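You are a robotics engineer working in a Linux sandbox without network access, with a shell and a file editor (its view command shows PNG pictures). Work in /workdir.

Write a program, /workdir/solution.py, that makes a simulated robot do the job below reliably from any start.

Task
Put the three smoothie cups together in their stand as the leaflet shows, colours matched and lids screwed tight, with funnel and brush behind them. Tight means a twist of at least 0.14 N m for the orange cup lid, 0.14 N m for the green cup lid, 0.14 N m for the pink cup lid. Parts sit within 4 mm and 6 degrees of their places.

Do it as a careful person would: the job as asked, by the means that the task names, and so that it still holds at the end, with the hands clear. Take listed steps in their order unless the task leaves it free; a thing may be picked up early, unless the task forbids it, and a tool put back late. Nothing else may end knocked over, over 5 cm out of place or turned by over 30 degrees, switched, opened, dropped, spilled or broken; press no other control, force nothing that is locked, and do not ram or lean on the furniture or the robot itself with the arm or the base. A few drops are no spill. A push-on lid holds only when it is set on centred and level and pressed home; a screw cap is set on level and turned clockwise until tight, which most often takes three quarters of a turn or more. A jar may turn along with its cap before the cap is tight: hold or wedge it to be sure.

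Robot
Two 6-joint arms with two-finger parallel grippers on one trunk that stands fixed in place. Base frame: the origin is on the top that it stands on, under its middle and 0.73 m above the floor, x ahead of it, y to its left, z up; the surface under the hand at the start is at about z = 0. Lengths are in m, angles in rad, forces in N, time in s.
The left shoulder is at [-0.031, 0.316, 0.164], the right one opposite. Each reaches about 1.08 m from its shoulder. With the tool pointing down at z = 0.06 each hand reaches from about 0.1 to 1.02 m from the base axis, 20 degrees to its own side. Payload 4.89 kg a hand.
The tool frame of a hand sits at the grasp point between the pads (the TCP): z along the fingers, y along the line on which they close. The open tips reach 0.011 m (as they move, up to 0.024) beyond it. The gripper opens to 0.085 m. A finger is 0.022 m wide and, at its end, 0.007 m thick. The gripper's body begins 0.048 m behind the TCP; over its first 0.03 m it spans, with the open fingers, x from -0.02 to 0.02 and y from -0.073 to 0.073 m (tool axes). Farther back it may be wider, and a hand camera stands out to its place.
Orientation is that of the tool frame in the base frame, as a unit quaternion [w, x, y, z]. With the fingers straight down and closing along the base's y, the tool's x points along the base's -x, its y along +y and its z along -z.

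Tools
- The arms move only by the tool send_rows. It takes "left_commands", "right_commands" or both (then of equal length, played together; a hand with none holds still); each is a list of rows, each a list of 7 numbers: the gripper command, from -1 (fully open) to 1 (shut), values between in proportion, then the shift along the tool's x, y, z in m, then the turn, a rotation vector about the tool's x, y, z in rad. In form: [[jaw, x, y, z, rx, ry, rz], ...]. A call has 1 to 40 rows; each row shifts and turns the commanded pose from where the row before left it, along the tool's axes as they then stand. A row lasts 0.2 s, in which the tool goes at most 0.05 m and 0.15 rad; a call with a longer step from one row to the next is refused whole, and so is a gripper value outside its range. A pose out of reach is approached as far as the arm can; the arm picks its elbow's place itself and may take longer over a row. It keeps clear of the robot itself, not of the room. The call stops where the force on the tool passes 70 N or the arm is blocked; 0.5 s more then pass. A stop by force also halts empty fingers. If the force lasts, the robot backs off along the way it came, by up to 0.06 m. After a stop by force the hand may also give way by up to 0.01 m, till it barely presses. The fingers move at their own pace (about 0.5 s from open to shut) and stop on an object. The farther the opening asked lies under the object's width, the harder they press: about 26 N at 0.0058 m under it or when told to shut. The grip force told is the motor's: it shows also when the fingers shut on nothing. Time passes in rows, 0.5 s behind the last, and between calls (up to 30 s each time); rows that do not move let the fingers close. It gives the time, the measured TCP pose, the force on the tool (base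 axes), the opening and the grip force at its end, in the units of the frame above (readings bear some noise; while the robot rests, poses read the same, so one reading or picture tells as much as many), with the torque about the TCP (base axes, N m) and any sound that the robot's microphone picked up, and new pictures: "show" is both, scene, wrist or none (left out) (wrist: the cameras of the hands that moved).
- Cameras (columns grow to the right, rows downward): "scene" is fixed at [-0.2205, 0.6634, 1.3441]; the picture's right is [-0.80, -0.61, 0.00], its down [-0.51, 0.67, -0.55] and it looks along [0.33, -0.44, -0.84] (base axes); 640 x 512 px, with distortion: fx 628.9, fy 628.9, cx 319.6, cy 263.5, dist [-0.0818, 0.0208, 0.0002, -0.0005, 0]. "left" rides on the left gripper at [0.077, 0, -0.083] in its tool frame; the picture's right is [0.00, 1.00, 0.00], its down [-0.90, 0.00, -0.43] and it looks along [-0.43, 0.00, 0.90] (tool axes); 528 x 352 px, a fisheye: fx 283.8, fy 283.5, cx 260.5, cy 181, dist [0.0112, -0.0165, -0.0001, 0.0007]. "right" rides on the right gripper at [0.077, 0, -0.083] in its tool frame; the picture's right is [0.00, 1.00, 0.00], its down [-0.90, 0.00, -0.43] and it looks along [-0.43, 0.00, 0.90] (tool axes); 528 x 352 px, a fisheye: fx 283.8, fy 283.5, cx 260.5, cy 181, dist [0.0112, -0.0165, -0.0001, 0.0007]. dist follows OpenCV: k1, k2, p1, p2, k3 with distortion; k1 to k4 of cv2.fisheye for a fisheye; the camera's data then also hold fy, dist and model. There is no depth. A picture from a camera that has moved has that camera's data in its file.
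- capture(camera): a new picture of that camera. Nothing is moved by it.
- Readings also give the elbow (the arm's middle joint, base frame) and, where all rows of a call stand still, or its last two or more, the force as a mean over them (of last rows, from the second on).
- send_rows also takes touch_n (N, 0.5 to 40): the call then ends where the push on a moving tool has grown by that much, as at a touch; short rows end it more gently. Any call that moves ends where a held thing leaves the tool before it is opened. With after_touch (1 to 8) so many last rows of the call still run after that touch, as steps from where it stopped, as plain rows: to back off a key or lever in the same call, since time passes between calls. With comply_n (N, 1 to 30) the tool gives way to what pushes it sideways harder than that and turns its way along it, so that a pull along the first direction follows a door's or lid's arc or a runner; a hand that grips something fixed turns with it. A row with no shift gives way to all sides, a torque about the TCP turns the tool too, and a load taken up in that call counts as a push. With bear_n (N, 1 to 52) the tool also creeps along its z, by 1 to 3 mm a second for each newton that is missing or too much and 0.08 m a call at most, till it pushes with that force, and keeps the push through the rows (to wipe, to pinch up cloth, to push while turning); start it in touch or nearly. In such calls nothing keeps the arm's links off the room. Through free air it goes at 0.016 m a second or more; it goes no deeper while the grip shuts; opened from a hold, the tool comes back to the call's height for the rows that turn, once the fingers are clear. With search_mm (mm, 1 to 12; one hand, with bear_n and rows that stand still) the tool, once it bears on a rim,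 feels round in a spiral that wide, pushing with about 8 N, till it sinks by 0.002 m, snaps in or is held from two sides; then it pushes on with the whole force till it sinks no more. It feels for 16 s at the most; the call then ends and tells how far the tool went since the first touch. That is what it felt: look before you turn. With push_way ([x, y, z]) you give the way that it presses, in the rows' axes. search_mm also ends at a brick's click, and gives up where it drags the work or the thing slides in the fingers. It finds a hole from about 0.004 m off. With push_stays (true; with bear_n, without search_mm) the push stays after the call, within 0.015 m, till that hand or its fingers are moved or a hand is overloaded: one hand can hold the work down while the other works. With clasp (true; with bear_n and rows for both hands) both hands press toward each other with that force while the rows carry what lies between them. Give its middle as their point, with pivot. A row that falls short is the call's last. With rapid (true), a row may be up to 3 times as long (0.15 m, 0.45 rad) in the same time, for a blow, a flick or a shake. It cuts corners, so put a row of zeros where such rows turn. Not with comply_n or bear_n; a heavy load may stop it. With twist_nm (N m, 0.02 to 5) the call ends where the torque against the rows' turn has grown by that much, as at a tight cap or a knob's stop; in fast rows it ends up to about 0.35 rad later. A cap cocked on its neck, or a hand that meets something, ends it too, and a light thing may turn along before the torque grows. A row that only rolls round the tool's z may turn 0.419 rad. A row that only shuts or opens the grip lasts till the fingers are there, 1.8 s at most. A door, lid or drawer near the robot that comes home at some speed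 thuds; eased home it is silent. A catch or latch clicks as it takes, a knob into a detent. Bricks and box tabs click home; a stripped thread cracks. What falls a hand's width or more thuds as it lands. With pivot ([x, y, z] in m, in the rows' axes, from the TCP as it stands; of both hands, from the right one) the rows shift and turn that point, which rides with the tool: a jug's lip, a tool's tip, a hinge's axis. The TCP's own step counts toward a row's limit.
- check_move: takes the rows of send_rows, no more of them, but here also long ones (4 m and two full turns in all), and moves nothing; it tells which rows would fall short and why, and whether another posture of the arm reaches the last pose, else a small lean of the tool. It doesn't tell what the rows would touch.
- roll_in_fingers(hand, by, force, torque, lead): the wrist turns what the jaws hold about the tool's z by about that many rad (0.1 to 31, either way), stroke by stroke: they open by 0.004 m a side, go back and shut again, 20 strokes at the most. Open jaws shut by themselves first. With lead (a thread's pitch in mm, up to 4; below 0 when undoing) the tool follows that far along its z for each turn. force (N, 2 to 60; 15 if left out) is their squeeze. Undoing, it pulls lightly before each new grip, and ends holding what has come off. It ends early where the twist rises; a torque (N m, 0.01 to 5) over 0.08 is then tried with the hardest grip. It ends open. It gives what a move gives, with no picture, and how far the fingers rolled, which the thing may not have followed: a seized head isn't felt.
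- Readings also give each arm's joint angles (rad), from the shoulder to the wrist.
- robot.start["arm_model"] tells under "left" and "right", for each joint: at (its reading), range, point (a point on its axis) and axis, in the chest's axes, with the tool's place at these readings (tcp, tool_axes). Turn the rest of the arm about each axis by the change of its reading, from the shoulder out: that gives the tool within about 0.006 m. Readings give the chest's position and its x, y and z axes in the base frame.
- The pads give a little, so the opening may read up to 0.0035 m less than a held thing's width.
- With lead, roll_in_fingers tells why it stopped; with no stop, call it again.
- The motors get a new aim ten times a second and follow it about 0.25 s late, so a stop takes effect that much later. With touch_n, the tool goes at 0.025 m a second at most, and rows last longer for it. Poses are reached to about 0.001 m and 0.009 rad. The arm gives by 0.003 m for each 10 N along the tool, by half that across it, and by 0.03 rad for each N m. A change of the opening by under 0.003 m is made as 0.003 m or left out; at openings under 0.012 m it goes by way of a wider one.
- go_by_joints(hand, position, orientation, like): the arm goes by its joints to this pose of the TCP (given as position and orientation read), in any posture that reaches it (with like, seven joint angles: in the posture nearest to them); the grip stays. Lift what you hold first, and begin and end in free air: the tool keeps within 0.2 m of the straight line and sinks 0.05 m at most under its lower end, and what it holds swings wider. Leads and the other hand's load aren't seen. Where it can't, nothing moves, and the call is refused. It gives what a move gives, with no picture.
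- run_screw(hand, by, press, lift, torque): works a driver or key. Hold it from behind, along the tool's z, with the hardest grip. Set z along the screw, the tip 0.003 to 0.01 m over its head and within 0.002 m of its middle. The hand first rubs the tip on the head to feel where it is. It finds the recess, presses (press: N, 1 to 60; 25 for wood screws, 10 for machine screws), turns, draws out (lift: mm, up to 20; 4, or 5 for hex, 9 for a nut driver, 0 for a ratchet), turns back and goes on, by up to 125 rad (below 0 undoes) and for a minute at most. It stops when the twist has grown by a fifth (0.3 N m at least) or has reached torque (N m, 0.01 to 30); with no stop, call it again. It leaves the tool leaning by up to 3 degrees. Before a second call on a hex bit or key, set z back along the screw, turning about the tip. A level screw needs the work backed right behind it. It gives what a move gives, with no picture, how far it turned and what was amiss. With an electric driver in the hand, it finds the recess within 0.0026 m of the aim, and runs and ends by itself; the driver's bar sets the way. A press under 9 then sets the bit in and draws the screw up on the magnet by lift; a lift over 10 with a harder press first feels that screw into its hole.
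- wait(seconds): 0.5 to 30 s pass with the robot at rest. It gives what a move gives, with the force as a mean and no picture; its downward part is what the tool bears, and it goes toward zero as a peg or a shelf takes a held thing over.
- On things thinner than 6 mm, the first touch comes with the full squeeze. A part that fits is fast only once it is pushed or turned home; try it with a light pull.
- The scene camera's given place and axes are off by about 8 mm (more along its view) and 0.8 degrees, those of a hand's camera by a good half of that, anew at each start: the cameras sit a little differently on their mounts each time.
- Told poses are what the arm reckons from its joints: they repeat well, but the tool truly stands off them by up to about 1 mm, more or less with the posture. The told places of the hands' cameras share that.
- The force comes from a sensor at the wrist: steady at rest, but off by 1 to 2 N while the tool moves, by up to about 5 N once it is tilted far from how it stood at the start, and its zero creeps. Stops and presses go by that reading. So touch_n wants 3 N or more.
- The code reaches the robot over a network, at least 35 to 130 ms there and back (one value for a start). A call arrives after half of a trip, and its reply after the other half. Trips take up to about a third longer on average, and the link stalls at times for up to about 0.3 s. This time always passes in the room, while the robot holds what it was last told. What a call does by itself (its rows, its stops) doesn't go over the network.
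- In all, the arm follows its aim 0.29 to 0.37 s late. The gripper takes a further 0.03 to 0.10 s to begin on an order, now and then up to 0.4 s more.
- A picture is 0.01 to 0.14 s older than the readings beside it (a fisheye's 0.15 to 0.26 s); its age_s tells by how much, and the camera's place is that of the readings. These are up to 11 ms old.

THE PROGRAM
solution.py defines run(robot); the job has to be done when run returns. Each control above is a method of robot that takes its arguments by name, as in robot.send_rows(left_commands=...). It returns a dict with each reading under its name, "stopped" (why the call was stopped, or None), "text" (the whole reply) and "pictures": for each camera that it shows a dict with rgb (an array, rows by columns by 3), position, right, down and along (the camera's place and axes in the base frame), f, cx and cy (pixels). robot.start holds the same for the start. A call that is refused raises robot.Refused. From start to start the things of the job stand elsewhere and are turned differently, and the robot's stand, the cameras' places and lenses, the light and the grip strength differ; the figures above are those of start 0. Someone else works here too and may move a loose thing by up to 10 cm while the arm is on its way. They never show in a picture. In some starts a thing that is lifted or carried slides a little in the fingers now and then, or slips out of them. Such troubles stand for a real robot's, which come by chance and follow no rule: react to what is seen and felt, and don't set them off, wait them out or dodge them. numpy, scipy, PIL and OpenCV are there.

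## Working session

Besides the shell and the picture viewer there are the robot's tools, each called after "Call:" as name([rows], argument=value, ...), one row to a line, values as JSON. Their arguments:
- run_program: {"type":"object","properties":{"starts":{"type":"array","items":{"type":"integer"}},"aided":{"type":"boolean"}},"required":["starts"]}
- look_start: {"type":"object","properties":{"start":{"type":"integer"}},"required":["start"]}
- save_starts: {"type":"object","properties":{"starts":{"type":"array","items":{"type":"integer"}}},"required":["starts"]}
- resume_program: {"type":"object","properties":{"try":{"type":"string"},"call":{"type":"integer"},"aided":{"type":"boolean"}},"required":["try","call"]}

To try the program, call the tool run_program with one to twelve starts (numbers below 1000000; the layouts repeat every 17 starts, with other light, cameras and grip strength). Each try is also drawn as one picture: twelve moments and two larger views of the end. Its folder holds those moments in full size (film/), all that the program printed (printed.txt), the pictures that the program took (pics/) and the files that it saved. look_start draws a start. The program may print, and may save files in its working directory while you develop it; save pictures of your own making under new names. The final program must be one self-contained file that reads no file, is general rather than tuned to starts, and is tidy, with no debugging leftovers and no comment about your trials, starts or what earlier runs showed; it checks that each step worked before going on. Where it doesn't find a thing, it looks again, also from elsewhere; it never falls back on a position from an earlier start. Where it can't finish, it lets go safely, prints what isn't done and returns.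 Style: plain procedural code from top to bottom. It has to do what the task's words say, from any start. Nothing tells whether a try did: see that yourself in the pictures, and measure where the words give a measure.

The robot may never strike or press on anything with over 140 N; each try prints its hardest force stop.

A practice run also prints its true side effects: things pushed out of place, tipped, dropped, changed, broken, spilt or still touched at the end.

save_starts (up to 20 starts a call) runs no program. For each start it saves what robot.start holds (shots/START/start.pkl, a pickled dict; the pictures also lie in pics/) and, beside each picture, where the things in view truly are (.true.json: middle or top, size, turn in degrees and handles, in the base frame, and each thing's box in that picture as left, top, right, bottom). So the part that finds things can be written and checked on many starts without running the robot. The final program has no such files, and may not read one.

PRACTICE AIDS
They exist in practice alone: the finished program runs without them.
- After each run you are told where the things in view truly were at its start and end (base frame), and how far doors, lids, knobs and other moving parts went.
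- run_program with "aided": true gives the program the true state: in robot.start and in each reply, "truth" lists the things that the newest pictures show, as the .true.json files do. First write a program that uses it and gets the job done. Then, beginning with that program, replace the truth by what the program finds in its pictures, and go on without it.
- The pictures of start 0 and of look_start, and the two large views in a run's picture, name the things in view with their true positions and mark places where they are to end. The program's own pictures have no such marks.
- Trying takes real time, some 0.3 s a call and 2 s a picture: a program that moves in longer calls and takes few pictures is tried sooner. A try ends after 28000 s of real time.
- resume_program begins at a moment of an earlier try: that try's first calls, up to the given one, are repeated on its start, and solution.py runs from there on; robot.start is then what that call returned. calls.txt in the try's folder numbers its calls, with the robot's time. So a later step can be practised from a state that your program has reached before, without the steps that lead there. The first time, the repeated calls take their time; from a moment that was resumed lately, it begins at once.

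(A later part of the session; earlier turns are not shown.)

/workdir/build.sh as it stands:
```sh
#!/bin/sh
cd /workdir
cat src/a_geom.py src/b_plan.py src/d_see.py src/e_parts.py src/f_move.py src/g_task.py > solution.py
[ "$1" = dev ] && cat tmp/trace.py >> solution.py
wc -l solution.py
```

Call:
run_program(starts=[1000,1001,1002,1003,1004,1005,1006,1007,1008,1009,1010,1011], aided=false)

```text
start 1000: the program ran to its end; ended at 778 s after 459 calls; force stops 0; side effects: none; picture: runs/041_start1000/film.png
truly, at the start (base frame, m): smoothie cup stand middle [0.25, 0.188, 0.026], turned -88.0 degrees; orange smoothie cup middle [0.407, 0.504, 0.063], turned 71.0 degrees; mixing grid middle [0.305, 0.625, 0.021], turned -90.0 degrees; orange smoothie straw middle [0.229, -0.039, 0.091], turned -88.0 degrees; green smoothie cup middle [0.405, 0.415, 0.063], turned -90.0 degrees; mixing grid middle [0.105, 0.602, 0.016], turned -54.0 degrees; green smoothie straw middle [0.233, -0.179, 0.091], turned -88.0 degrees; pink smoothie cup middle [0.405, 0.615, 0.063], turned -90.0 degrees; mixing grid middle [0.305, 0.495, 0.021], turned -90.0 degrees; pink smoothie straw middle [0.231, -0.109, 0.091], turned -88.0 degrees; filling funnel middle [0.25, 0.415, 0.032], turned -90.0 degrees; straw brush middle [0.235, -0.249, 0.082], turned -88.0 degrees; orange cup lid middle [0.34, -0.246, 0.024], turned -88.0 degrees; green cup lid middle [0.334, -0.036, 0.024], turned -88.0 degrees; pink cup lid middle [0.387, -0.139, 0.024], turned -88.0 degrees; smoothie cup parts tray middle [0.33, 0.515, 0.005], turned -90.0 degrees
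truly, at the end (base frame, m): smoothie cup stand middle [0.251, 0.188, 0.026], turned -88.0 degrees; orange smoothie straw middle [0.231, 0.278, 0.107], turned -73.0 degrees; green smoothie cup middle [0.235, 0.189, 0.073], turned 179.0 degrees; green smoothie straw middle [0.235, 0.188, 0.107], turned -58.0 degrees; pink smoothie cup middle [0.238, 0.099, 0.073], turned -161.0 degrees; pink smoothie straw middle [0.238, 0.098, 0.107], turned -73.0 degrees; filling funnel middle [0.302, 0.236, 0.042], turned -105.0 degrees; straw brush middle [0.305, 0.146, 0.092], turned -28.0 degrees; orange cup lid middle [0.232, 0.279, 0.137], turned -147.0 degrees; green cup lid middle [0.235, 0.189, 0.137], turned -165.0 degrees; pink cup lid middle [0.238, 0.099, 0.137], turned -145.0 degrees; smoothie cup leaflet middle [0.595, 0.221, 0.133], turned -88.0 degrees; juicing machine parts tray middle [0.568, 0.518, 0.745], turned 90.0 degrees; juicing bowl middle [0.494, 0.453, 0.788], turned 90.0 degrees; smoothie cup parts tray middle [0.33, 0.515, 0.005], turned -90.0 degrees; wiper cage middle [0.468, -0.193, 0.776], turned 90.0 degrees
All parts are in place and the lids are tight.

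start 1001: the program ran to its end; ended at 762 s after 448 calls; force stops 0; side effects: none; picture: runs/041_start1001/film.png
truly, at the start (base frame, m): smoothie cup stand middle [0.279, 0.189, 0.026], turned -94.0 degrees; orange smoothie cup middle [0.408, 0.505, 0.063], turned 108.0 degrees; mixing grid middle [0.322, 0.59, 0.021], turned -91.0 degrees; orange smoothie straw middle [0.23, -0.027, 0.091], turned -93.0 degrees; green smoothie cup middle [0.403, 0.387, 0.063], turned -4.0 degrees; mixing grid middle [0.151, 0.517, 0.016], turned -5.0 degrees; green smoothie straw middle [0.224, -0.167, 0.091], turned -93.0 degrees; pink smoothie cup middle [0.405, 0.615, 0.063], turned -90.0 degrees; mixing grid middle [0.305, 0.495, 0.021], turned -90.0 degrees; pink smoothie straw middle [0.227, -0.097, 0.091], turned -93.0 degrees; filling funnel middle [0.25, 0.415, 0.032], turned -90.0 degrees; straw brush middle [0.221, -0.237, 0.082], turned -93.0 degrees; orange cup lid middle [0.326, -0.241, 0.024], turned -93.0 degrees; green cup lid middle [0.335, -0.032, 0.024], turned -93.0 degrees; pink cup lid middle [0.38, -0.139, 0.024], turned -93.0 degrees; smoothie cup parts tray middle [0.33, 0.515, 0.005], turned -90.0 degrees
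truly, at the end (base frame, m): smoothie cup stand middle [0.279, 0.19, 0.026], turned -94.0 degrees; orange smoothie cup middle [0.269, 0.282, 0.073], turned 36.0 degrees; orange smoothie straw middle [0.269, 0.282, 0.107], turned -77.0 degrees; green smoothie cup middle [0.263, 0.192, 0.073], turned -60.0 degrees; green smoothie straw middle [0.263, 0.191, 0.107], turned -63.0 degrees; pink smoothie cup middle [0.257, 0.102, 0.073], turned -162.0 degrees; pink smoothie straw middle [0.257, 0.102, 0.107], turned -78.0 degrees; filling funnel middle [0.334, 0.231, 0.042], turned -105.0 degrees; straw brush middle [0.329, 0.142, 0.092], turned -32.0 degrees; orange cup lid middle [0.269, 0.282, 0.137], turned -135.0 degrees; green cup lid middle [0.263, 0.192, 0.137], turned -161.0 degrees; pink cup lid middle [0.257, 0.102, 0.137], turned -154.0 degrees; smoothie cup leaflet middle [0.604, 0.259, 0.133], turned -88.0 degrees; juicing machine parts tray middle [0.568, 0.518, 0.745], turned 90.0 degrees; juicing bowl middle [0.494, 0.453, 0.788], turned 90.0 degrees; smoothie cup parts tray middle [0.332, 0.516, 0.005], turned -90.0 degrees
All parts are in place and the lids are tight.

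start 1002: the program ran to its end; ended at 710 s after 422 calls; force stops 0; side effects: none; picture: runs/041_start1002/film.png
truly, at the start (base frame, m): smoothie cup stand middle [0.225, 0.11, 0.026], turned -96.0 degrees; orange smoothie cup middle [0.362, 0.438, 0.063], turned -91.0 degrees; mixing grid middle [0.275, 0.502, 0.021], turned 86.0 degrees; orange smoothie straw middle [0.19, -0.116, 0.091], turned -94.0 degrees; green smoothie cup middle [0.361, 0.338, 0.063], turned -91.0 degrees; mixing grid middle [0.198, 0.485, 0.021], turned -91.0 degrees; green smoothie straw middle [0.179, -0.256, 0.091], turned -94.0 degrees; pink smoothie cup middle [0.364, 0.538, 0.063], turned -91.0 degrees; mixing grid middle [0.259, 0.403, 0.021], turned -179.0 degrees; pink smoothie straw middle [0.185, -0.186, 0.091], turned -94.0 degrees; filling funnel middle [0.233, 0.322, 0.032], turned 118.0 degrees; straw brush middle [0.174, -0.325, 0.082], turned -94.0 degrees; orange cup lid middle [0.279, -0.333, 0.024], turned -94.0 degrees; green cup lid middle [0.295, -0.124, 0.024], turned -94.0 degrees; pink cup lid middle [0.336, -0.233, 0.024], turned -94.0 degrees; smoothie cup parts tray middle [0.287, 0.439, 0.005], turned -91.0 degrees
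truly, at the end (base frame, m): smoothie cup stand middle [0.225, 0.11, 0.026], turned -96.0 degrees; orange smoothie cup middle [0.219, 0.203, 0.073], turned -179.0 degrees; orange smoothie straw middle [0.219, 0.203, 0.107], turned -79.0 degrees; green smoothie cup middle [0.209, 0.113, 0.073], turned -163.0 degrees; green smoothie straw middle [0.21, 0.112, 0.107], turned -64.0 degrees; pink smoothie cup middle [0.2, 0.024, 0.073], turned -163.0 degrees; pink smoothie straw middle [0.199, 0.023, 0.107], turned -65.0 degrees; filling funnel middle [0.284, 0.149, 0.042], turned 118.0 degrees; straw brush middle [0.273, 0.06, 0.092], turned -64.0 degrees; orange cup lid middle [0.219, 0.203, 0.137], turned -151.0 degrees; green cup lid middle [0.209, 0.113, 0.137], turned -149.0 degrees; pink cup lid middle [0.2, 0.024, 0.137], turned -136.0 degrees; smoothie cup leaflet middle [0.555, 0.14, 0.133], turned -87.0 degrees; smoothie cup parts tray middle [0.287, 0.439, 0.005], turned -91.0 degrees; smoothie cup fittings tray middle [0.277, -0.228, 0.025], turned -94.0 degrees
All parts are in place and the lids are tight.

start 1003: the program ran to its end; ended at 435 s after 210 calls; force stops 0; side effects: none; picture: runs/041_start1003/film.png
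truly, at the start (base frame, m): smoothie cup stand middle [0.284, 0.099, 0.026], turned -87.0 degrees; orange smoothie cup middle [0.411, 0.416, 0.063], turned -90.0 degrees; mixing grid middle [0.31, 0.526, 0.021], turned -90.0 degrees; orange smoothie straw middle [0.225, -0.131, 0.091], turned -96.0 degrees; green smoothie cup middle [0.411, 0.316, 0.063], turned -90.0 degrees; mixing grid middle [0.146, 0.299, 0.016], turned 156.0 degrees; green smoothie straw middle [0.211, -0.27, 0.091], turned -96.0 degrees; pink smoothie cup middle [0.41, 0.516, 0.063], turned -90.0 degrees; mixing grid middle [0.324, 0.411, 0.021], turned 60.0 degrees; pink smoothie straw middle [0.218, -0.201, 0.091], turned -96.0 degrees; filling funnel middle [0.256, 0.315, 0.032], turned -90.0 degrees; straw brush middle [0.204, -0.34, 0.082], turned -96.0 degrees; orange cup lid middle [0.308, -0.351, 0.024], turned -96.0 degrees; green cup lid middle [0.33, -0.142, 0.024], turned -96.0 degrees; pink cup lid middle [0.369, -0.251, 0.024], turned -96.0 degrees; smoothie cup parts tray middle [0.336, 0.416, 0.005], turned -90.0 degrees
truly, at the end (base frame, m): smoothie cup stand middle [0.284, 0.099, 0.026], turned -87.0 degrees; orange smoothie cup middle [0.411, 0.416, 0.063], turned -90.0 degrees; mixing grid middle [0.31, 0.526, 0.021], turned -90.0 degrees; orange smoothie straw middle [0.227, -0.126, 0.091], turned -99.0 degrees; green smoothie cup middle [0.411, 0.316, 0.063], turned -90.0 degrees; mixing grid middle [0.146, 0.299, 0.016], turned 156.0 degrees; green smoothie straw middle [0.212, -0.266, 0.091], turned -95.0 degrees; pink smoothie cup middle [0.41, 0.516, 0.063], turned -90.0 degrees; mixing grid middle [0.324, 0.411, 0.021], turned 60.0 degrees; pink smoothie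 straw middle [0.219, -0.196, 0.091], turned -99.0 degrees; filling funnel middle [0.334, 0.148, 0.042], turned -119.0 degrees; straw brush middle [0.307, -0.267, 0.011], turned -115.0 degrees; orange cup lid middle [0.308, -0.347, 0.024], turned -97.0 degrees; green cup lid middle [0.331, -0.138, 0.024], turned -97.0 degrees; pink cup lid middle [0.369, -0.248, 0.024], turned -97.0 degrees; smoothie cup leaflet middle [0.599, 0.078, 0.133], turned -88.0 degrees
Not done: orange lid not in place, green lid not in place, pink lid not in place, orange straw not in place, green straw not in place, pink straw not in place, orange cup not in place, green cup not in place, pink cup not in place, brush not in place, first grid not in place, second grid not in place, third grid not in place, orange lid not tight, green lid not tight, pink lid not tight

start 1004: the program ran to its end; ended at 714 s after 424 calls; force stops 0; side effects: none; picture: runs/041_start1004/film.png
truly, at the start (base frame, m): smoothie cup stand middle [0.289, 0.092, 0.026], turned -91.0 degrees; orange smoothie cup middle [0.371, 0.403, 0.063], turned 16.0 degrees; mixing grid middle [0.255, 0.525, 0.021], turned -90.0 degrees; orange smoothie straw middle [0.193, -0.117, 0.091], turned -92.0 degrees; green smoothie cup middle [0.355, 0.315, 0.063], turned -90.0 degrees; mixing grid middle [0.109, 0.284, 0.016], turned 90.0 degrees; green smoothie straw middle [0.189, -0.257, 0.091], turned -92.0 degrees; pink smoothie cup middle [0.355, 0.515, 0.063], turned -90.0 degrees; mixing grid middle [0.272, 0.406, 0.021], turned -5.0 degrees; pink smoothie straw middle [0.191, -0.187, 0.091], turned -92.0 degrees; filling funnel middle [0.226, 0.323, 0.032], turned 9.0 degrees; straw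 brush middle [0.186, -0.326, 0.082], turned -92.0 degrees; orange cup lid middle [0.291, -0.33, 0.024], turned -92.0 degrees; green cup lid middle [0.298, -0.12, 0.024], turned -92.0 degrees; pink cup lid middle [0.345, -0.227, 0.024], turned -92.0 degrees; smoothie cup leaflet middle [0.546, 0.096, 0.133], turned -89.0 degrees
truly, at the end (base frame, m): smoothie cup stand middle [0.289, 0.093, 0.026], turned -91.0 degrees; orange smoothie cup middle [0.275, 0.184, 0.073], turned -45.0 degrees; orange smoothie straw middle [0.274, 0.184, 0.107], turned -77.0 degrees; green smoothie cup middle [0.273, 0.094, 0.073], turned -161.0 degrees; green smoothie straw middle [0.274, 0.094, 0.107], turned -46.0 degrees; pink smoothie cup middle [0.271, 0.004, 0.073], turned -164.0 degrees; pink smoothie straw middle [0.27, 0.004, 0.107], turned -76.0 degrees; filling funnel middle [0.343, 0.137, 0.042], turned 7.0 degrees; straw brush middle [0.341, 0.047, 0.092], turned -62.0 degrees; orange cup lid middle [0.275, 0.184, 0.137], turned -134.0 degrees; green cup lid middle [0.273, 0.094, 0.137], turned -147.0 degrees; pink cup lid middle [0.271, 0.004, 0.137], turned -147.0 degrees; smoothie cup leaflet middle [0.546, 0.096, 0.133], turned -89.0 degrees; juicing machine parts tray middle [0.518, 0.418, 0.745], turned 90.0 degrees; juicing machine fittings tray middle [0.518, -0.218, 0.745], turned 90.0 degrees; smoothie cup parts tray middle [0.28, 0.415, 0.005], turned -90.0 degrees
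All parts are in place and the lids are tight.

start 1005: the program ran to its end; ended at 734 s after 418 calls; force stops 0; side effects: none; picture: runs/041_start1005/film.png
truly, at the start (base frame, m): smoothie cup stand middle [0.247, -0.002, 0.026], turned -93.0 degrees; orange smoothie cup middle [0.39, 0.294, 0.063], turned 87.0 degrees; mixing grid middle [0.305, 0.425, 0.021], turned -90.0 degrees; orange smoothie straw middle [0.225, -0.233, 0.091], turned -92.0 degrees; green smoothie cup middle [0.413, 0.196, 0.063], turned -79.0 degrees; mixing grid middle [0.089, 0.254, 0.016], turned 61.0 degrees; green smoothie straw middle [0.221, -0.373, 0.091], turned -92.0 degrees; pink smoothie cup middle [0.405, 0.415, 0.063], turned -90.0 degrees; mixing grid middle [0.305, 0.295, 0.021], turned -90.0 degrees; pink smoothie straw middle [0.223, -0.303, 0.091], turned -92.0 degrees; filling funnel middle [0.25, 0.215, 0.032], turned -90.0 degrees; straw brush middle [0.219, -0.443, 0.082], turned -92.0 degrees; orange cup lid middle [0.338, -0.458, 0.024], turned -150.0 degrees; green cup lid middle [0.33, -0.237, 0.024], turned -92.0 degrees; pink cup lid middle [0.377, -0.343, 0.024], turned -92.0 degrees; smoothie cup fittings tray middle [0.317, -0.341, 0.025], turned -92.0 degrees
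truly, at the end (base frame, m): smoothie cup stand middle [0.247, -0.002, 0.026], turned -93.0 degrees; orange smoothie cup middle [0.236, 0.091, 0.073], turned 41.0 degrees; orange smoothie straw middle [0.236, 0.09, 0.107], turned -47.0 degrees; green smoothie cup middle [0.231, 0.0, 0.073], turned -106.0 degrees; green smoothie straw middle [0.231, 0.001, 0.107], turned -62.0 degrees; pink smoothie cup middle [0.226, -0.09, 0.073], turned -131.0 degrees; pink smoothie straw middle [0.225, -0.09, 0.107], turned -62.0 degrees; filling funnel middle [0.302, 0.04, 0.042], turned -105.0 degrees; straw brush middle [0.297, -0.049, 0.092], turned -62.0 degrees; orange cup lid middle [0.236, 0.091, 0.137], turned 134.0 degrees; green cup lid middle [0.231, 0.0, 0.137], turned -164.0 degrees; pink cup lid middle [0.226, -0.09, 0.137], turned -118.0 degrees; juicing machine parts tray middle [0.568, 0.318, 0.745], turned 90.0 degrees; smoothie cup parts tray middle [0.33, 0.315, 0.005], turned -90.0 degrees; smoothie cup fittings tray middle [0.317, -0.341, 0.025], turned -92.0 degrees; feed hopper middle [0.465, 0.408, 0.767], turned 90.0 degrees
All parts are in place and the lids are tight.

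start 1006: the program ran to its end; ended at 230 s after 121 calls; force stops 0; side effects: none; picture: runs/041_start1006/film.png
truly, at the start (base frame, m): smoothie cup stand middle [0.28, 0.0, 0.026], turned -90.0 degrees; orange smoothie cup middle [0.405, 0.315, 0.063], turned -90.0 degrees; mixing grid middle [0.317, 0.401, 0.021], turned -169.0 degrees; orange smoothie straw middle [0.204, -0.241, 0.091], turned -82.0 degrees; green smoothie cup middle [0.405, 0.215, 0.063], turned -90.0 degrees; mixing grid middle [0.094, 0.25, 0.016], turned 46.0 degrees; green smoothie straw middle [0.222, -0.38, 0.091], turned -82.0 degrees; pink smoothie cup middle [0.405, 0.415, 0.063], turned -90.0 degrees; mixing grid middle [0.305, 0.295, 0.021], turned -90.0 degrees; pink smoothie straw middle [0.213, -0.31, 0.091], turned -82.0 degrees; filling funnel middle [0.263, 0.198, 0.032], turned 2.0 degrees; straw brush middle [0.231, -0.449, 0.082], turned -82.0 degrees; orange cup lid middle [0.335, -0.435, 0.024], turned -82.0 degrees; green cup lid middle [0.308, -0.227, 0.024], turned -82.0 degrees; pink cup lid middle [0.371, -0.324, 0.024], turned -82.0 degrees; smoothie cup leaflet middle [0.609, 0.033, 0.133], turned -88.0 degrees
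truly, at the end (base frame, m): smoothie cup stand middle [0.28, 0.0, 0.026], turned -90.0 degrees; orange smoothie cup middle [0.405, 0.315, 0.063], turned -90.0 degrees; mixing grid middle [0.317, 0.401, 0.021], turned -169.0 degrees; orange smoothie straw middle [0.204, -0.241, 0.091], turned -82.0 degrees; green smoothie cup middle [0.479, 0.125, 0.036], turned -165.0 degrees; mixing grid middle [0.094, 0.25, 0.016], turned 46.0 degrees; green smoothie straw middle [0.222, -0.38, 0.091], turned -82.0 degrees; pink smoothie cup middle [0.263, -0.09, 0.073], turned -150.0 degrees; mixing grid middle [0.305, 0.295, 0.021], turned -90.0 degrees; pink smoothie straw middle [0.213, -0.31, 0.091], turned -82.0 degrees; filling funnel middle [0.333, 0.046, 0.042], turned -14.0 degrees; straw brush middle [0.334, -0.045, 0.092], turned -68.0 degrees; orange cup lid middle [0.335, -0.435, 0.024], turned -82.0 degrees; green cup lid middle [0.308, -0.227, 0.024], turned -82.0 degrees; pink cup lid middle [0.371, -0.324, 0.024], turned -82.0 degrees; juicing machine parts tray middle [0.568, 0.318, 0.745], turned 90.0 degrees
Not done: orange lid not in place, green lid not in place, pink lid not in place, orange straw not in place, green straw not in place, pink straw not in place, orange cup not in place, green cup not in place, first grid not in place, second grid not in place, third grid not in place, orange lid not tight, green lid not tight, pink lid not tight

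start 1007: the program ran to its end; ended at 757 s after 453 calls; force stops 0; side effects: none; picture: runs/041_start1007/film.png
truly, at the start (base frame, m): smoothie cup stand middle [0.259, 0.213, 0.026], turned -97.0 degrees; orange smoothie cup middle [0.402, 0.544, 0.063], turned -89.0 degrees; mixing grid middle [0.3, 0.652, 0.021], turned -89.0 degrees; orange smoothie straw middle [0.218, -0.012, 0.091], turned -90.0 degrees; green smoothie cup middle [0.405, 0.444, 0.063], turned -89.0 degrees; mixing grid middle [0.222, 0.526, 0.021], turned -33.0 degrees; green smoothie straw middle [0.218, -0.152, 0.091], turned -90.0 degrees; pink smoothie cup middle [0.4, 0.644, 0.063], turned -89.0 degrees; mixing grid middle [0.303, 0.522, 0.021], turned -89.0 degrees; pink smoothie straw middle [0.218, -0.082, 0.091], turned -90.0 degrees; filling funnel middle [0.288, 0.435, 0.032], turned -3.0 degrees; straw brush middle [0.218, -0.222, 0.082], turned -90.0 degrees; orange cup lid middle [0.323, -0.222, 0.024], turned -90.0 degrees; green cup lid middle [0.323, -0.012, 0.024], turned -90.0 degrees; pink cup lid middle [0.373, -0.117, 0.024], turned -90.0 degrees; smoothie cup leaflet middle [0.596, 0.219, 0.133], turned -87.0 degrees
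truly, at the end (base frame, m): smoothie cup stand middle [0.259, 0.214, 0.026], turned -97.0 degrees; orange smoothie cup middle [0.253, 0.306, 0.073], turned -82.0 degrees; orange smoothie straw middle [0.253, 0.307, 0.107], turned -75.0 degrees; green smoothie cup middle [0.242, 0.217, 0.073], turned -160.0 degrees; green smoothie straw middle [0.242, 0.217, 0.107], turned -60.0 degrees; pink smoothie cup middle [0.233, 0.127, 0.073], turned -175.0 degrees; pink smoothie straw middle [0.233, 0.128, 0.107], turned -75.0 degrees; filling funnel middle [0.317, 0.252, 0.042], turned -18.0 degrees; straw brush middle [0.307, 0.163, 0.092], turned -30.0 degrees; orange cup lid middle [0.253, 0.306, 0.137], turned -131.0 degrees; green cup lid middle [0.242, 0.217, 0.137], turned -162.0 degrees; pink cup lid middle [0.233, 0.127, 0.137], turned -146.0 degrees; smoothie cup leaflet middle [0.596, 0.219, 0.133], turned -87.0 degrees; juicing machine parts tray middle [0.568, 0.518, 0.745], turned 90.0 degrees; juicing bowl middle [0.494, 0.453, 0.788], turned 90.0 degrees; smoothie cup parts tray middle [0.327, 0.543, 0.005], turned -89.0 degrees
All parts are in place and the lids are tight.

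start 1008: the program ran to its end; ended at 750 s after 434 calls; force stops 0; side effects: none; picture: runs/041_start1008/film.png
truly, at the start (base frame, m): smoothie cup stand middle [0.257, 0.092, 0.026], turned -84.0 degrees; orange smoothie cup middle [0.355, 0.415, 0.063], turned -90.0 degrees; mixing grid middle [0.255, 0.525, 0.021], turned -90.0 degrees; orange smoothie straw middle [0.192, -0.142, 0.091], turned -92.0 degrees; green smoothie cup middle [0.336, 0.332, 0.063], turned -176.0 degrees; mixing grid middle [0.098, 0.258, 0.016], turned -168.0 degrees; green smoothie straw middle [0.187, -0.282, 0.091], turned -92.0 degrees; pink smoothie cup middle [0.355, 0.515, 0.063], turned -90.0 degrees; mixing grid middle [0.255, 0.395, 0.021], turned -90.0 degrees; pink smoothie straw middle [0.189, -0.212, 0.091], turned -92.0 degrees; filling funnel middle [0.2, 0.315, 0.032], turned -90.0 degrees; straw brush middle [0.184, -0.352, 0.082], turned -92.0 degrees; orange cup lid middle [0.285, -0.341, 0.024], turned 4.0 degrees; green cup lid middle [0.297, -0.146, 0.024], turned -92.0 degrees; pink cup lid middle [0.343, -0.253, 0.024], turned -92.0 degrees; smoothie cup fittings tray middle [0.283, -0.25, 0.025], turned -92.0 degrees
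truly, at the end (base frame, m): smoothie cup stand middle [0.257, 0.092, 0.026], turned -84.0 degrees; orange smoothie cup middle [0.231, 0.18, 0.073], turned -162.0 degrees; orange smoothie straw middle [0.23, 0.18, 0.107], turned -78.0 degrees; green smoothie cup middle [0.241, 0.091, 0.073], turned 93.0 degrees; green smoothie straw middle [0.24, 0.091, 0.107], turned -2.0 degrees; pink smoothie cup middle [0.251, 0.001, 0.073], turned -163.0 degrees; pink smoothie straw middle [0.25, 0.001, 0.107], turned -77.0 degrees; filling funnel middle [0.305, 0.143, 0.042], turned -87.0 degrees; straw brush middle [0.315, 0.052, 0.092], turned -62.0 degrees; orange cup lid middle [0.231, 0.18, 0.137], turned -53.0 degrees; green cup lid middle [0.241, 0.091, 0.137], turned -153.0 degrees; pink cup lid middle [0.251, 0.001, 0.137], turned -135.0 degrees; juicing machine parts tray middle [0.518, 0.418, 0.745], turned 90.0 degrees; juicing machine fittings tray middle [0.518, -0.218, 0.745], turned 90.0 degrees; juicing bowl middle [0.444, 0.353, 0.788], turned 90.0 degrees; smoothie cup leaflet middle [0.545, 0.025, 0.133], turned -91.0 degrees
All parts are in place and the lids are tight.

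start 1009: the program ran to its end; ended at 724 s after 434 calls; force stops 0; side effects: none; picture: runs/041_start1009/film.png
truly, at the start (base frame, m): smoothie cup stand middle [0.336, 0.195, 0.026], turned -92.0 degrees; orange smoothie cup middle [0.412, 0.515, 0.063], turned -92.0 degrees; mixing grid middle [0.315, 0.628, 0.021], turned -92.0 degrees; orange smoothie straw middle [0.209, -0.048, 0.091], turned -89.0 degrees; green smoothie cup middle [0.409, 0.415, 0.063], turned -92.0 degrees; mixing grid middle [0.249, 0.565, 0.021], turned -92.0 degrees; green smoothie straw middle [0.212, -0.188, 0.091], turned -89.0 degrees; pink smoothie cup middle [0.415, 0.615, 0.063], turned -92.0 degrees; mixing grid middle [0.312, 0.498, 0.021], turned -92.0 degrees; pink smoothie straw middle [0.211, -0.118, 0.091], turned -89.0 degrees; filling funnel middle [0.254, 0.42, 0.032], turned -92.0 degrees; straw brush middle [0.214, -0.258, 0.082], turned -89.0 degrees; orange cup lid middle [0.319, -0.256, 0.024], turned -89.0 degrees; green cup lid middle [0.314, -0.046, 0.024], turned -89.0 degrees; pink cup lid middle [0.367, -0.15, 0.024], turned -89.0 degrees; smoothie cup parts tray middle [0.337, 0.517, 0.005], turned -92.0 degrees
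truly, at the end (base frame, m): smoothie cup stand middle [0.336, 0.195, 0.026], turned -92.0 degrees; orange smoothie cup middle [0.323, 0.287, 0.073], turned -166.0 degrees; orange smoothie straw middle [0.323, 0.286, 0.107], turned -74.0 degrees; green smoothie cup middle [0.32, 0.197, 0.073], turned -163.0 degrees; green smoothie straw middle [0.319, 0.197, 0.107], turned -59.0 degrees; pink smoothie cup middle [0.317, 0.107, 0.073], turned -161.0 degrees; pink smoothie straw middle [0.317, 0.107, 0.107], turned -89.0 degrees; filling funnel middle [0.39, 0.239, 0.042], turned -107.0 degrees; straw brush middle [0.388, 0.149, 0.092], turned -44.0 degrees; orange cup lid middle [0.323, 0.287, 0.137], turned -118.0 degrees; green cup lid middle [0.32, 0.197, 0.137], turned -160.0 degrees; pink cup lid middle [0.317, 0.107, 0.137], turned -144.0 degrees; smoothie cup leaflet middle [0.597, 0.181, 0.133], turned -90.0 degrees; juicing machine parts tray middle [0.568, 0.518, 0.745], turned 90.0 degrees; juicing bowl middle [0.494, 0.453, 0.788], turned 90.0 degrees; smoothie cup parts tray middle [0.337, 0.517, 0.005], turned -92.0 degrees
All parts are in place and the lids are tight.

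start 1010: the program ran to its end; ended at 741 s after 434 calls; force stops 0; side effects: none; picture: runs/041_start1010/film.png
truly, at the start (base frame, m): smoothie cup stand middle [0.294, 0.186, 0.026], turned -97.0 degrees; orange smoothie cup middle [0.405, 0.515, 0.063], turned -90.0 degrees; mixing grid middle [0.305, 0.625, 0.021], turned -90.0 degrees; orange smoothie straw middle [0.242, -0.036, 0.091], turned -100.0 degrees; green smoothie cup middle [0.405, 0.415, 0.063], turned -90.0 degrees; mixing grid middle [0.148, 0.505, 0.016], turned 82.0 degrees; green smoothie straw middle [0.218, -0.174, 0.091], turned -100.0 degrees; pink smoothie cup middle [0.405, 0.615, 0.063], turned -90.0 degrees; mixing grid middle [0.305, 0.495, 0.021], turned -90.0 degrees; pink smoothie straw middle [0.23, -0.105, 0.091], turned -100.0 degrees; filling funnel middle [0.25, 0.415, 0.032], turned -90.0 degrees; straw brush middle [0.207, -0.243, 0.082], turned -100.0 degrees; orange cup lid middle [0.31, -0.261, 0.024], turned -100.0 degrees; green cup lid middle [0.346, -0.054, 0.024], turned -100.0 degrees; pink cup lid middle [0.377, -0.166, 0.024], turned -100.0 degrees; smoothie cup parts tray middle [0.33, 0.515, 0.005], turned -90.0 degrees
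truly, at the end (base frame, m): smoothie cup stand middle [0.294, 0.186, 0.026], turned -97.0 degrees; orange smoothie cup middle [0.29, 0.279, 0.073], turned -75.0 degrees; orange smoothie straw middle [0.29, 0.279, 0.107], turned -84.0 degrees; green smoothie cup middle [0.278, 0.189, 0.073], turned -174.0 degrees; green smoothie straw middle [0.277, 0.188, 0.107], turned -71.0 degrees; pink smoothie cup middle [0.267, 0.1, 0.073], turned -163.0 degrees; pink smoothie straw middle [0.266, 0.1, 0.107], turned -84.0 degrees; filling funnel middle [0.352, 0.225, 0.042], turned -104.0 degrees; straw brush middle [0.341, 0.136, 0.092], turned -39.0 degrees; orange cup lid middle [0.29, 0.279, 0.137], turned -130.0 degrees; green cup lid middle [0.278, 0.189, 0.137], turned -154.0 degrees; pink cup lid middle [0.267, 0.1, 0.137], turned -142.0 degrees; smoothie cup leaflet middle [0.608, 0.213, 0.133], turned -91.0 degrees; juicing machine parts tray middle [0.568, 0.518, 0.745], turned 90.0 degrees; juicing bowl middle [0.494, 0.453, 0.788], turned 90.0 degrees; smoothie cup parts tray middle [0.33, 0.515, 0.005], turned -90.0 degrees
All parts are in place and the lids are tight.

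start 1011: the program ran to its end; ended at 736 s after 423 calls; force stops 0; side effects: none; picture: runs/041_start1011/film.png
truly, at the start (base frame, m): smoothie cup stand middle [0.316, 0.088, 0.026], turned -101.0 degrees; orange smoothie cup middle [0.404, 0.42, 0.063], turned -89.0 degrees; mixing grid middle [0.303, 0.529, 0.021], turned -89.0 degrees; orange smoothie straw middle [0.227, -0.138, 0.091], turned -94.0 degrees; green smoothie cup middle [0.405, 0.32, 0.063], turned -89.0 degrees; mixing grid middle [0.161, 0.302, 0.016], turned -72.0 degrees; green smoothie straw middle [0.218, -0.278, 0.091], turned -94.0 degrees; pink smoothie cup middle [0.403, 0.52, 0.063], turned -89.0 degrees; mixing grid middle [0.319, 0.42, 0.021], turned 168.0 degrees; pink smoothie straw middle [0.222, -0.208, 0.091], turned -94.0 degrees; filling funnel middle [0.25, 0.318, 0.032], turned -89.0 degrees; straw brush middle [0.214, -0.347, 0.082], turned -94.0 degrees; orange cup lid middle [0.318, -0.354, 0.024], turned -94.0 degrees; green cup lid middle [0.332, -0.144, 0.024], turned -94.0 degrees; pink cup lid middle [0.375, -0.252, 0.024], turned -94.0 degrees; smoothie cup leaflet middle [0.607, 0.104, 0.133], turned -87.0 degrees
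truly, at the end (base frame, m): smoothie cup stand middle [0.316, 0.088, 0.026], turned -101.0 degrees; orange smoothie cup middle [0.317, 0.18, 0.073], turned -178.0 degrees; orange smoothie straw middle [0.318, 0.18, 0.107], turned -64.0 degrees; green smoothie cup middle [0.301, 0.091, 0.073], turned -176.0 degrees; green smoothie straw middle [0.3, 0.092, 0.107], turned -58.0 degrees; pink smoothie cup middle [0.283, 0.003, 0.073], turned -177.0 degrees; pink smoothie straw middle [0.283, 0.003, 0.107], turned -79.0 degrees; filling funnel middle [0.376, 0.122, 0.042], turned -113.0 degrees; straw brush middle [0.36, 0.033, 0.092], turned -49.0 degrees; orange cup lid middle [0.317, 0.18, 0.137], turned -107.0 degrees; green cup lid middle [0.301, 0.091, 0.137], turned -165.0 degrees; pink cup lid middle [0.283, 0.003, 0.137], turned -139.0 degrees; smoothie cup leaflet middle [0.607, 0.104, 0.133], turned -87.0 degrees; smoothie cup parts tray middle [0.329, 0.419, 0.005], turned -89.0 degrees; smoothie cup fittings tray middle [0.315, -0.249, 0.025], turned -94.0 degrees
All parts are in place and the lids are tight.
```

View /workdir/runs/041_start1003/film.png

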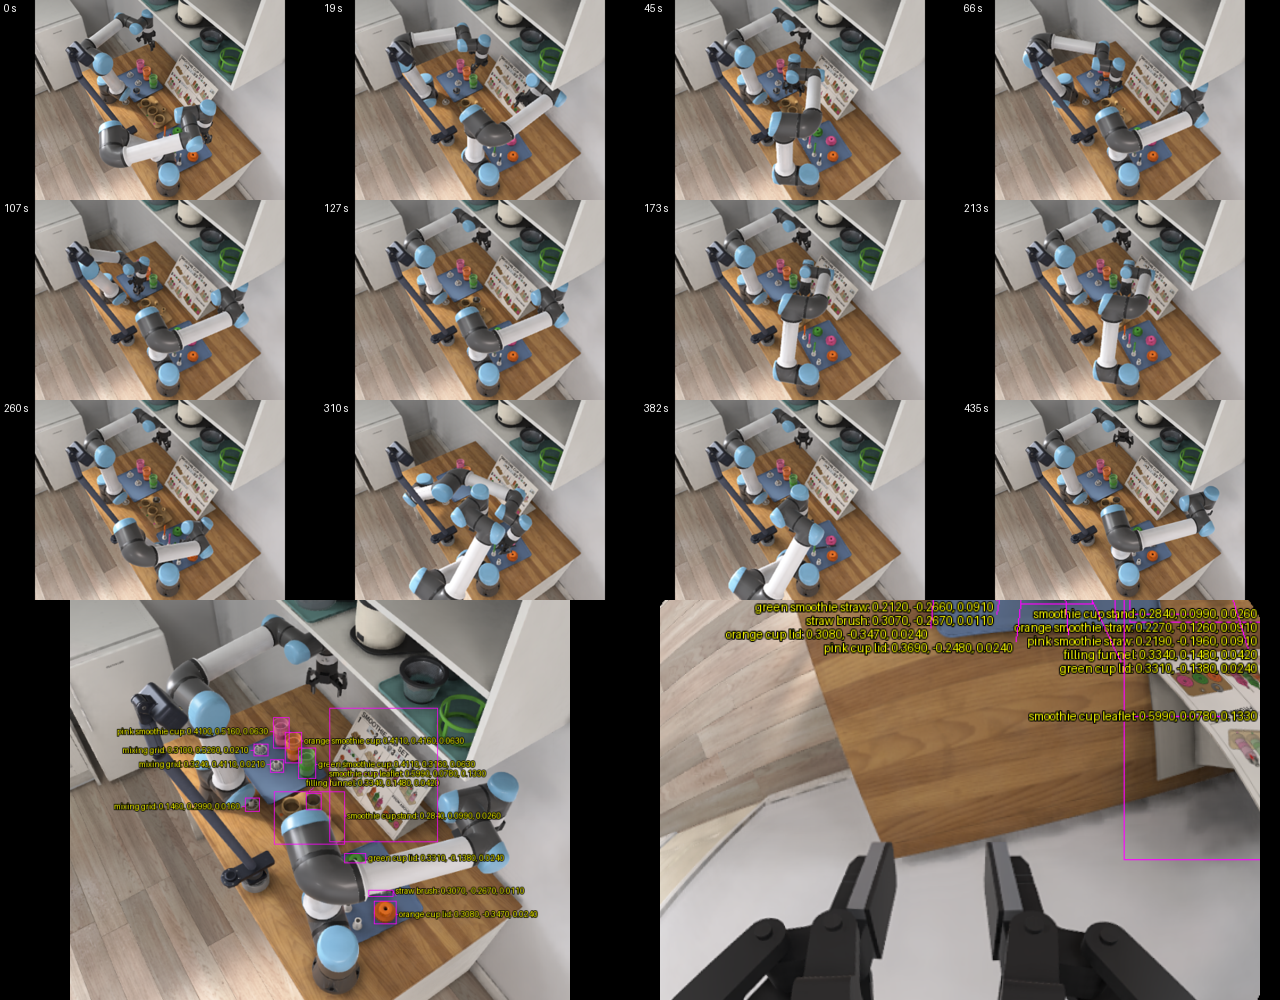

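View /workdir/runs/041_start1006/film.png

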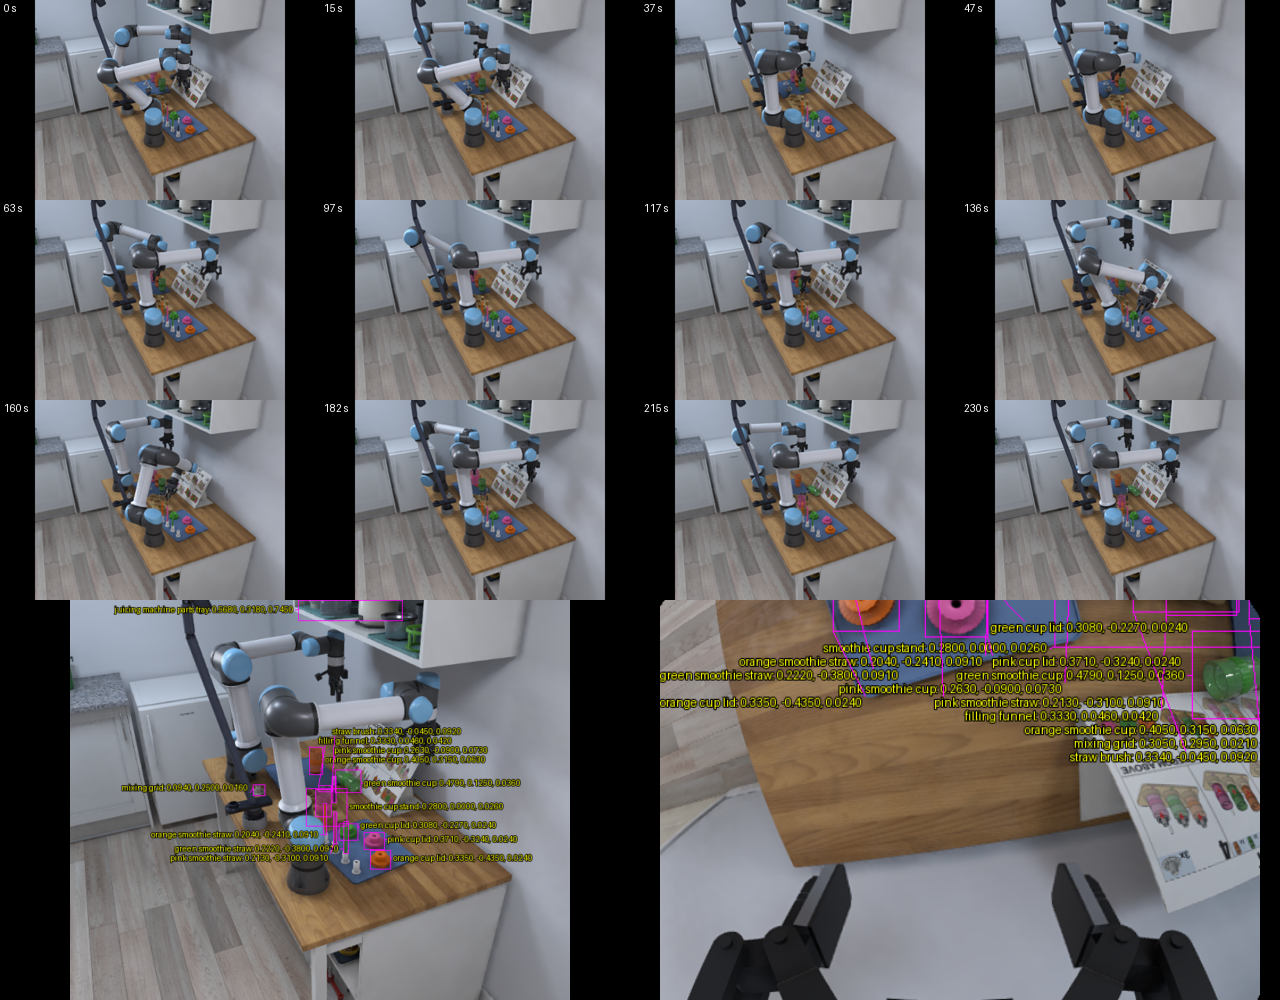

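```bash
cd /workdir && ./build.sh dev && ls runs/041_start1003 runs/041_start1003/pics | head -20
```

```text
1745 solution.py
runs/041_start1003:
calls.txt
film
film.png
pics
printed.txt
solution.py

runs/041_start1003/pics:
000_left.json
000_left.png
000_right.json
000_right.png
000_scene.json
000_scene.png
003_left.json
003_left.png
007_left.json
007_left.png
011_left.json
```

Call:
run_program(starts=[1003,1006], aided=true)

```text
start 1003: the program ran to its end; ended at 382 s after 205 calls; force stops 0; side effects: cups brush on the floor; picture: runs/042_start1003/film.png
truly, at the start (base frame, m): smoothie cup stand middle [0.284, 0.099, 0.026], turned -87.0 degrees; orange smoothie cup middle [0.411, 0.416, 0.063], turned -90.0 degrees; mixing grid middle [0.31, 0.526, 0.021], turned -90.0 degrees; orange smoothie straw middle [0.225, -0.131, 0.091], turned -96.0 degrees; green smoothie cup middle [0.411, 0.316, 0.063], turned -90.0 degrees; mixing grid middle [0.146, 0.299, 0.016], turned 156.0 degrees; green smoothie straw middle [0.211, -0.27, 0.091], turned -96.0 degrees; pink smoothie cup middle [0.41, 0.516, 0.063], turned -90.0 degrees; mixing grid middle [0.324, 0.411, 0.021], turned 60.0 degrees; pink smoothie straw middle [0.218, -0.201, 0.091], turned -96.0 degrees; filling funnel middle [0.256, 0.315, 0.032], turned -90.0 degrees; straw brush middle [0.204, -0.34, 0.082], turned -96.0 degrees; orange cup lid middle [0.308, -0.351, 0.024], turned -96.0 degrees; green cup lid middle [0.33, -0.142, 0.024], turned -96.0 degrees; pink cup lid middle [0.369, -0.251, 0.024], turned -96.0 degrees; smoothie cup parts tray middle [0.336, 0.416, 0.005], turned -90.0 degrees
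truly, at the end (base frame, m): smoothie cup stand middle [0.284, 0.099, 0.026], turned -87.0 degrees; orange smoothie cup middle [0.411, 0.416, 0.063], turned -90.0 degrees; mixing grid middle [0.31, 0.526, 0.021], turned -90.0 degrees; orange smoothie straw middle [0.227, -0.126, 0.091], turned -99.0 degrees; green smoothie cup middle [0.411, 0.316, 0.063], turned -90.0 degrees; mixing grid middle [0.146, 0.299, 0.016], turned 156.0 degrees; green smoothie straw middle [0.211, -0.266, 0.091], turned -95.0 degrees; pink smoothie cup middle [0.41, 0.516, 0.063], turned -90.0 degrees; mixing grid middle [0.324, 0.411, 0.021], turned 60.0 degrees; pink smoothie straw middle [0.219, -0.197, 0.091], turned -100.0 degrees; filling funnel middle [0.335, 0.147, 0.042], turned -120.0 degrees; orange cup lid middle [0.308, -0.347, 0.024], turned -97.0 degrees; green cup lid middle [0.331, -0.139, 0.024], turned -96.0 degrees; pink cup lid middle [0.369, -0.249, 0.024], turned -97.0 degrees; smoothie cup leaflet middle [0.599, 0.078, 0.133], turned -88.0 degrees; juicing machine parts tray middle [0.568, 0.418, 0.745], turned 90.0 degrees
Not done: orange lid not in place, green lid not in place, pink lid not in place, orange straw not in place, green straw not in place, pink straw not in place, orange cup not in place, green cup not in place, pink cup not in place, brush not in place, first grid not in place, second grid not in place, third grid not in place, orange lid not tight, green lid not tight, pink lid not tight
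t 382 calls 205 views 52 rim:brush | lower@put_in_seat brush | put_in_seat@seat_part brush | again:brush:True | take@seat_part brush | seat_part@

start 1006: the program ran to its end; ended at 698 s after 412 calls; force stops 0; side effects: none; picture: runs/042_start1006/film.png
truly, at the start (base frame, m): smoothie cup stand middle [0.28, 0.0, 0.026], turned -90.0 degrees; orange smoothie cup middle [0.405, 0.315, 0.063], turned -90.0 degrees; mixing grid middle [0.317, 0.401, 0.021], turned -169.0 degrees; orange smoothie straw middle [0.204, -0.241, 0.091], turned -82.0 degrees; green smoothie cup middle [0.405, 0.215, 0.063], turned -90.0 degrees; mixing grid middle [0.094, 0.25, 0.016], turned 46.0 degrees; green smoothie straw middle [0.222, -0.38, 0.091], turned -82.0 degrees; pink smoothie cup middle [0.405, 0.415, 0.063], turned -90.0 degrees; mixing grid middle [0.305, 0.295, 0.021], turned -90.0 degrees; pink smoothie straw middle [0.213, -0.31, 0.091], turned -82.0 degrees; filling funnel middle [0.263, 0.198, 0.032], turned 2.0 degrees; straw brush middle [0.231, -0.449, 0.082], turned -82.0 degrees; orange cup lid middle [0.335, -0.435, 0.024], turned -82.0 degrees; green cup lid middle [0.308, -0.227, 0.024], turned -82.0 degrees; pink cup lid middle [0.371, -0.324, 0.024], turned -82.0 degrees; smoothie cup leaflet middle [0.609, 0.033, 0.133], turned -88.0 degrees
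truly, at the end (base frame, m): smoothie cup stand middle [0.28, 0.0, 0.026], turned -90.0 degrees; orange smoothie cup middle [0.264, 0.092, 0.073], turned -133.0 degrees; orange smoothie straw middle [0.265, 0.092, 0.107], turned -42.0 degrees; green smoothie cup middle [0.264, 0.001, 0.073], turned -102.0 degrees; green smoothie straw middle [0.264, 0.0, 0.107], turned -63.0 degrees; pink smoothie cup middle [0.264, -0.089, 0.073], turned -146.0 degrees; pink smoothie straw middle [0.264, -0.089, 0.107], turned 173.0 degrees; filling funnel middle [0.333, 0.045, 0.042], turned 1.0 degrees; straw brush middle [0.333, -0.045, 0.092], turned -68.0 degrees; orange cup lid middle [0.264, 0.092, 0.137], turned -155.0 degrees; green cup lid middle [0.264, 0.001, 0.137], turned -154.0 degrees; pink cup lid middle [0.264, -0.089, 0.137], turned -123.0 degrees; juicing machine parts tray middle [0.568, 0.318, 0.745], turned 90.0 degrees; juicing machine fittings tray middle [0.568, -0.318, 0.745], turned 90.0 degrees; smoothie cup parts tray middle [0.33, 0.315, 0.005], turned -90.0 degrees; smoothie cup fittings tray middle [0.312, -0.332, 0.025], turned -82.0 degrees
All parts are in place and the lids are tight.
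t 698 calls 412 views 93 view_seat@put_in_seat brush | view_seat@put_in_seat green straw
```

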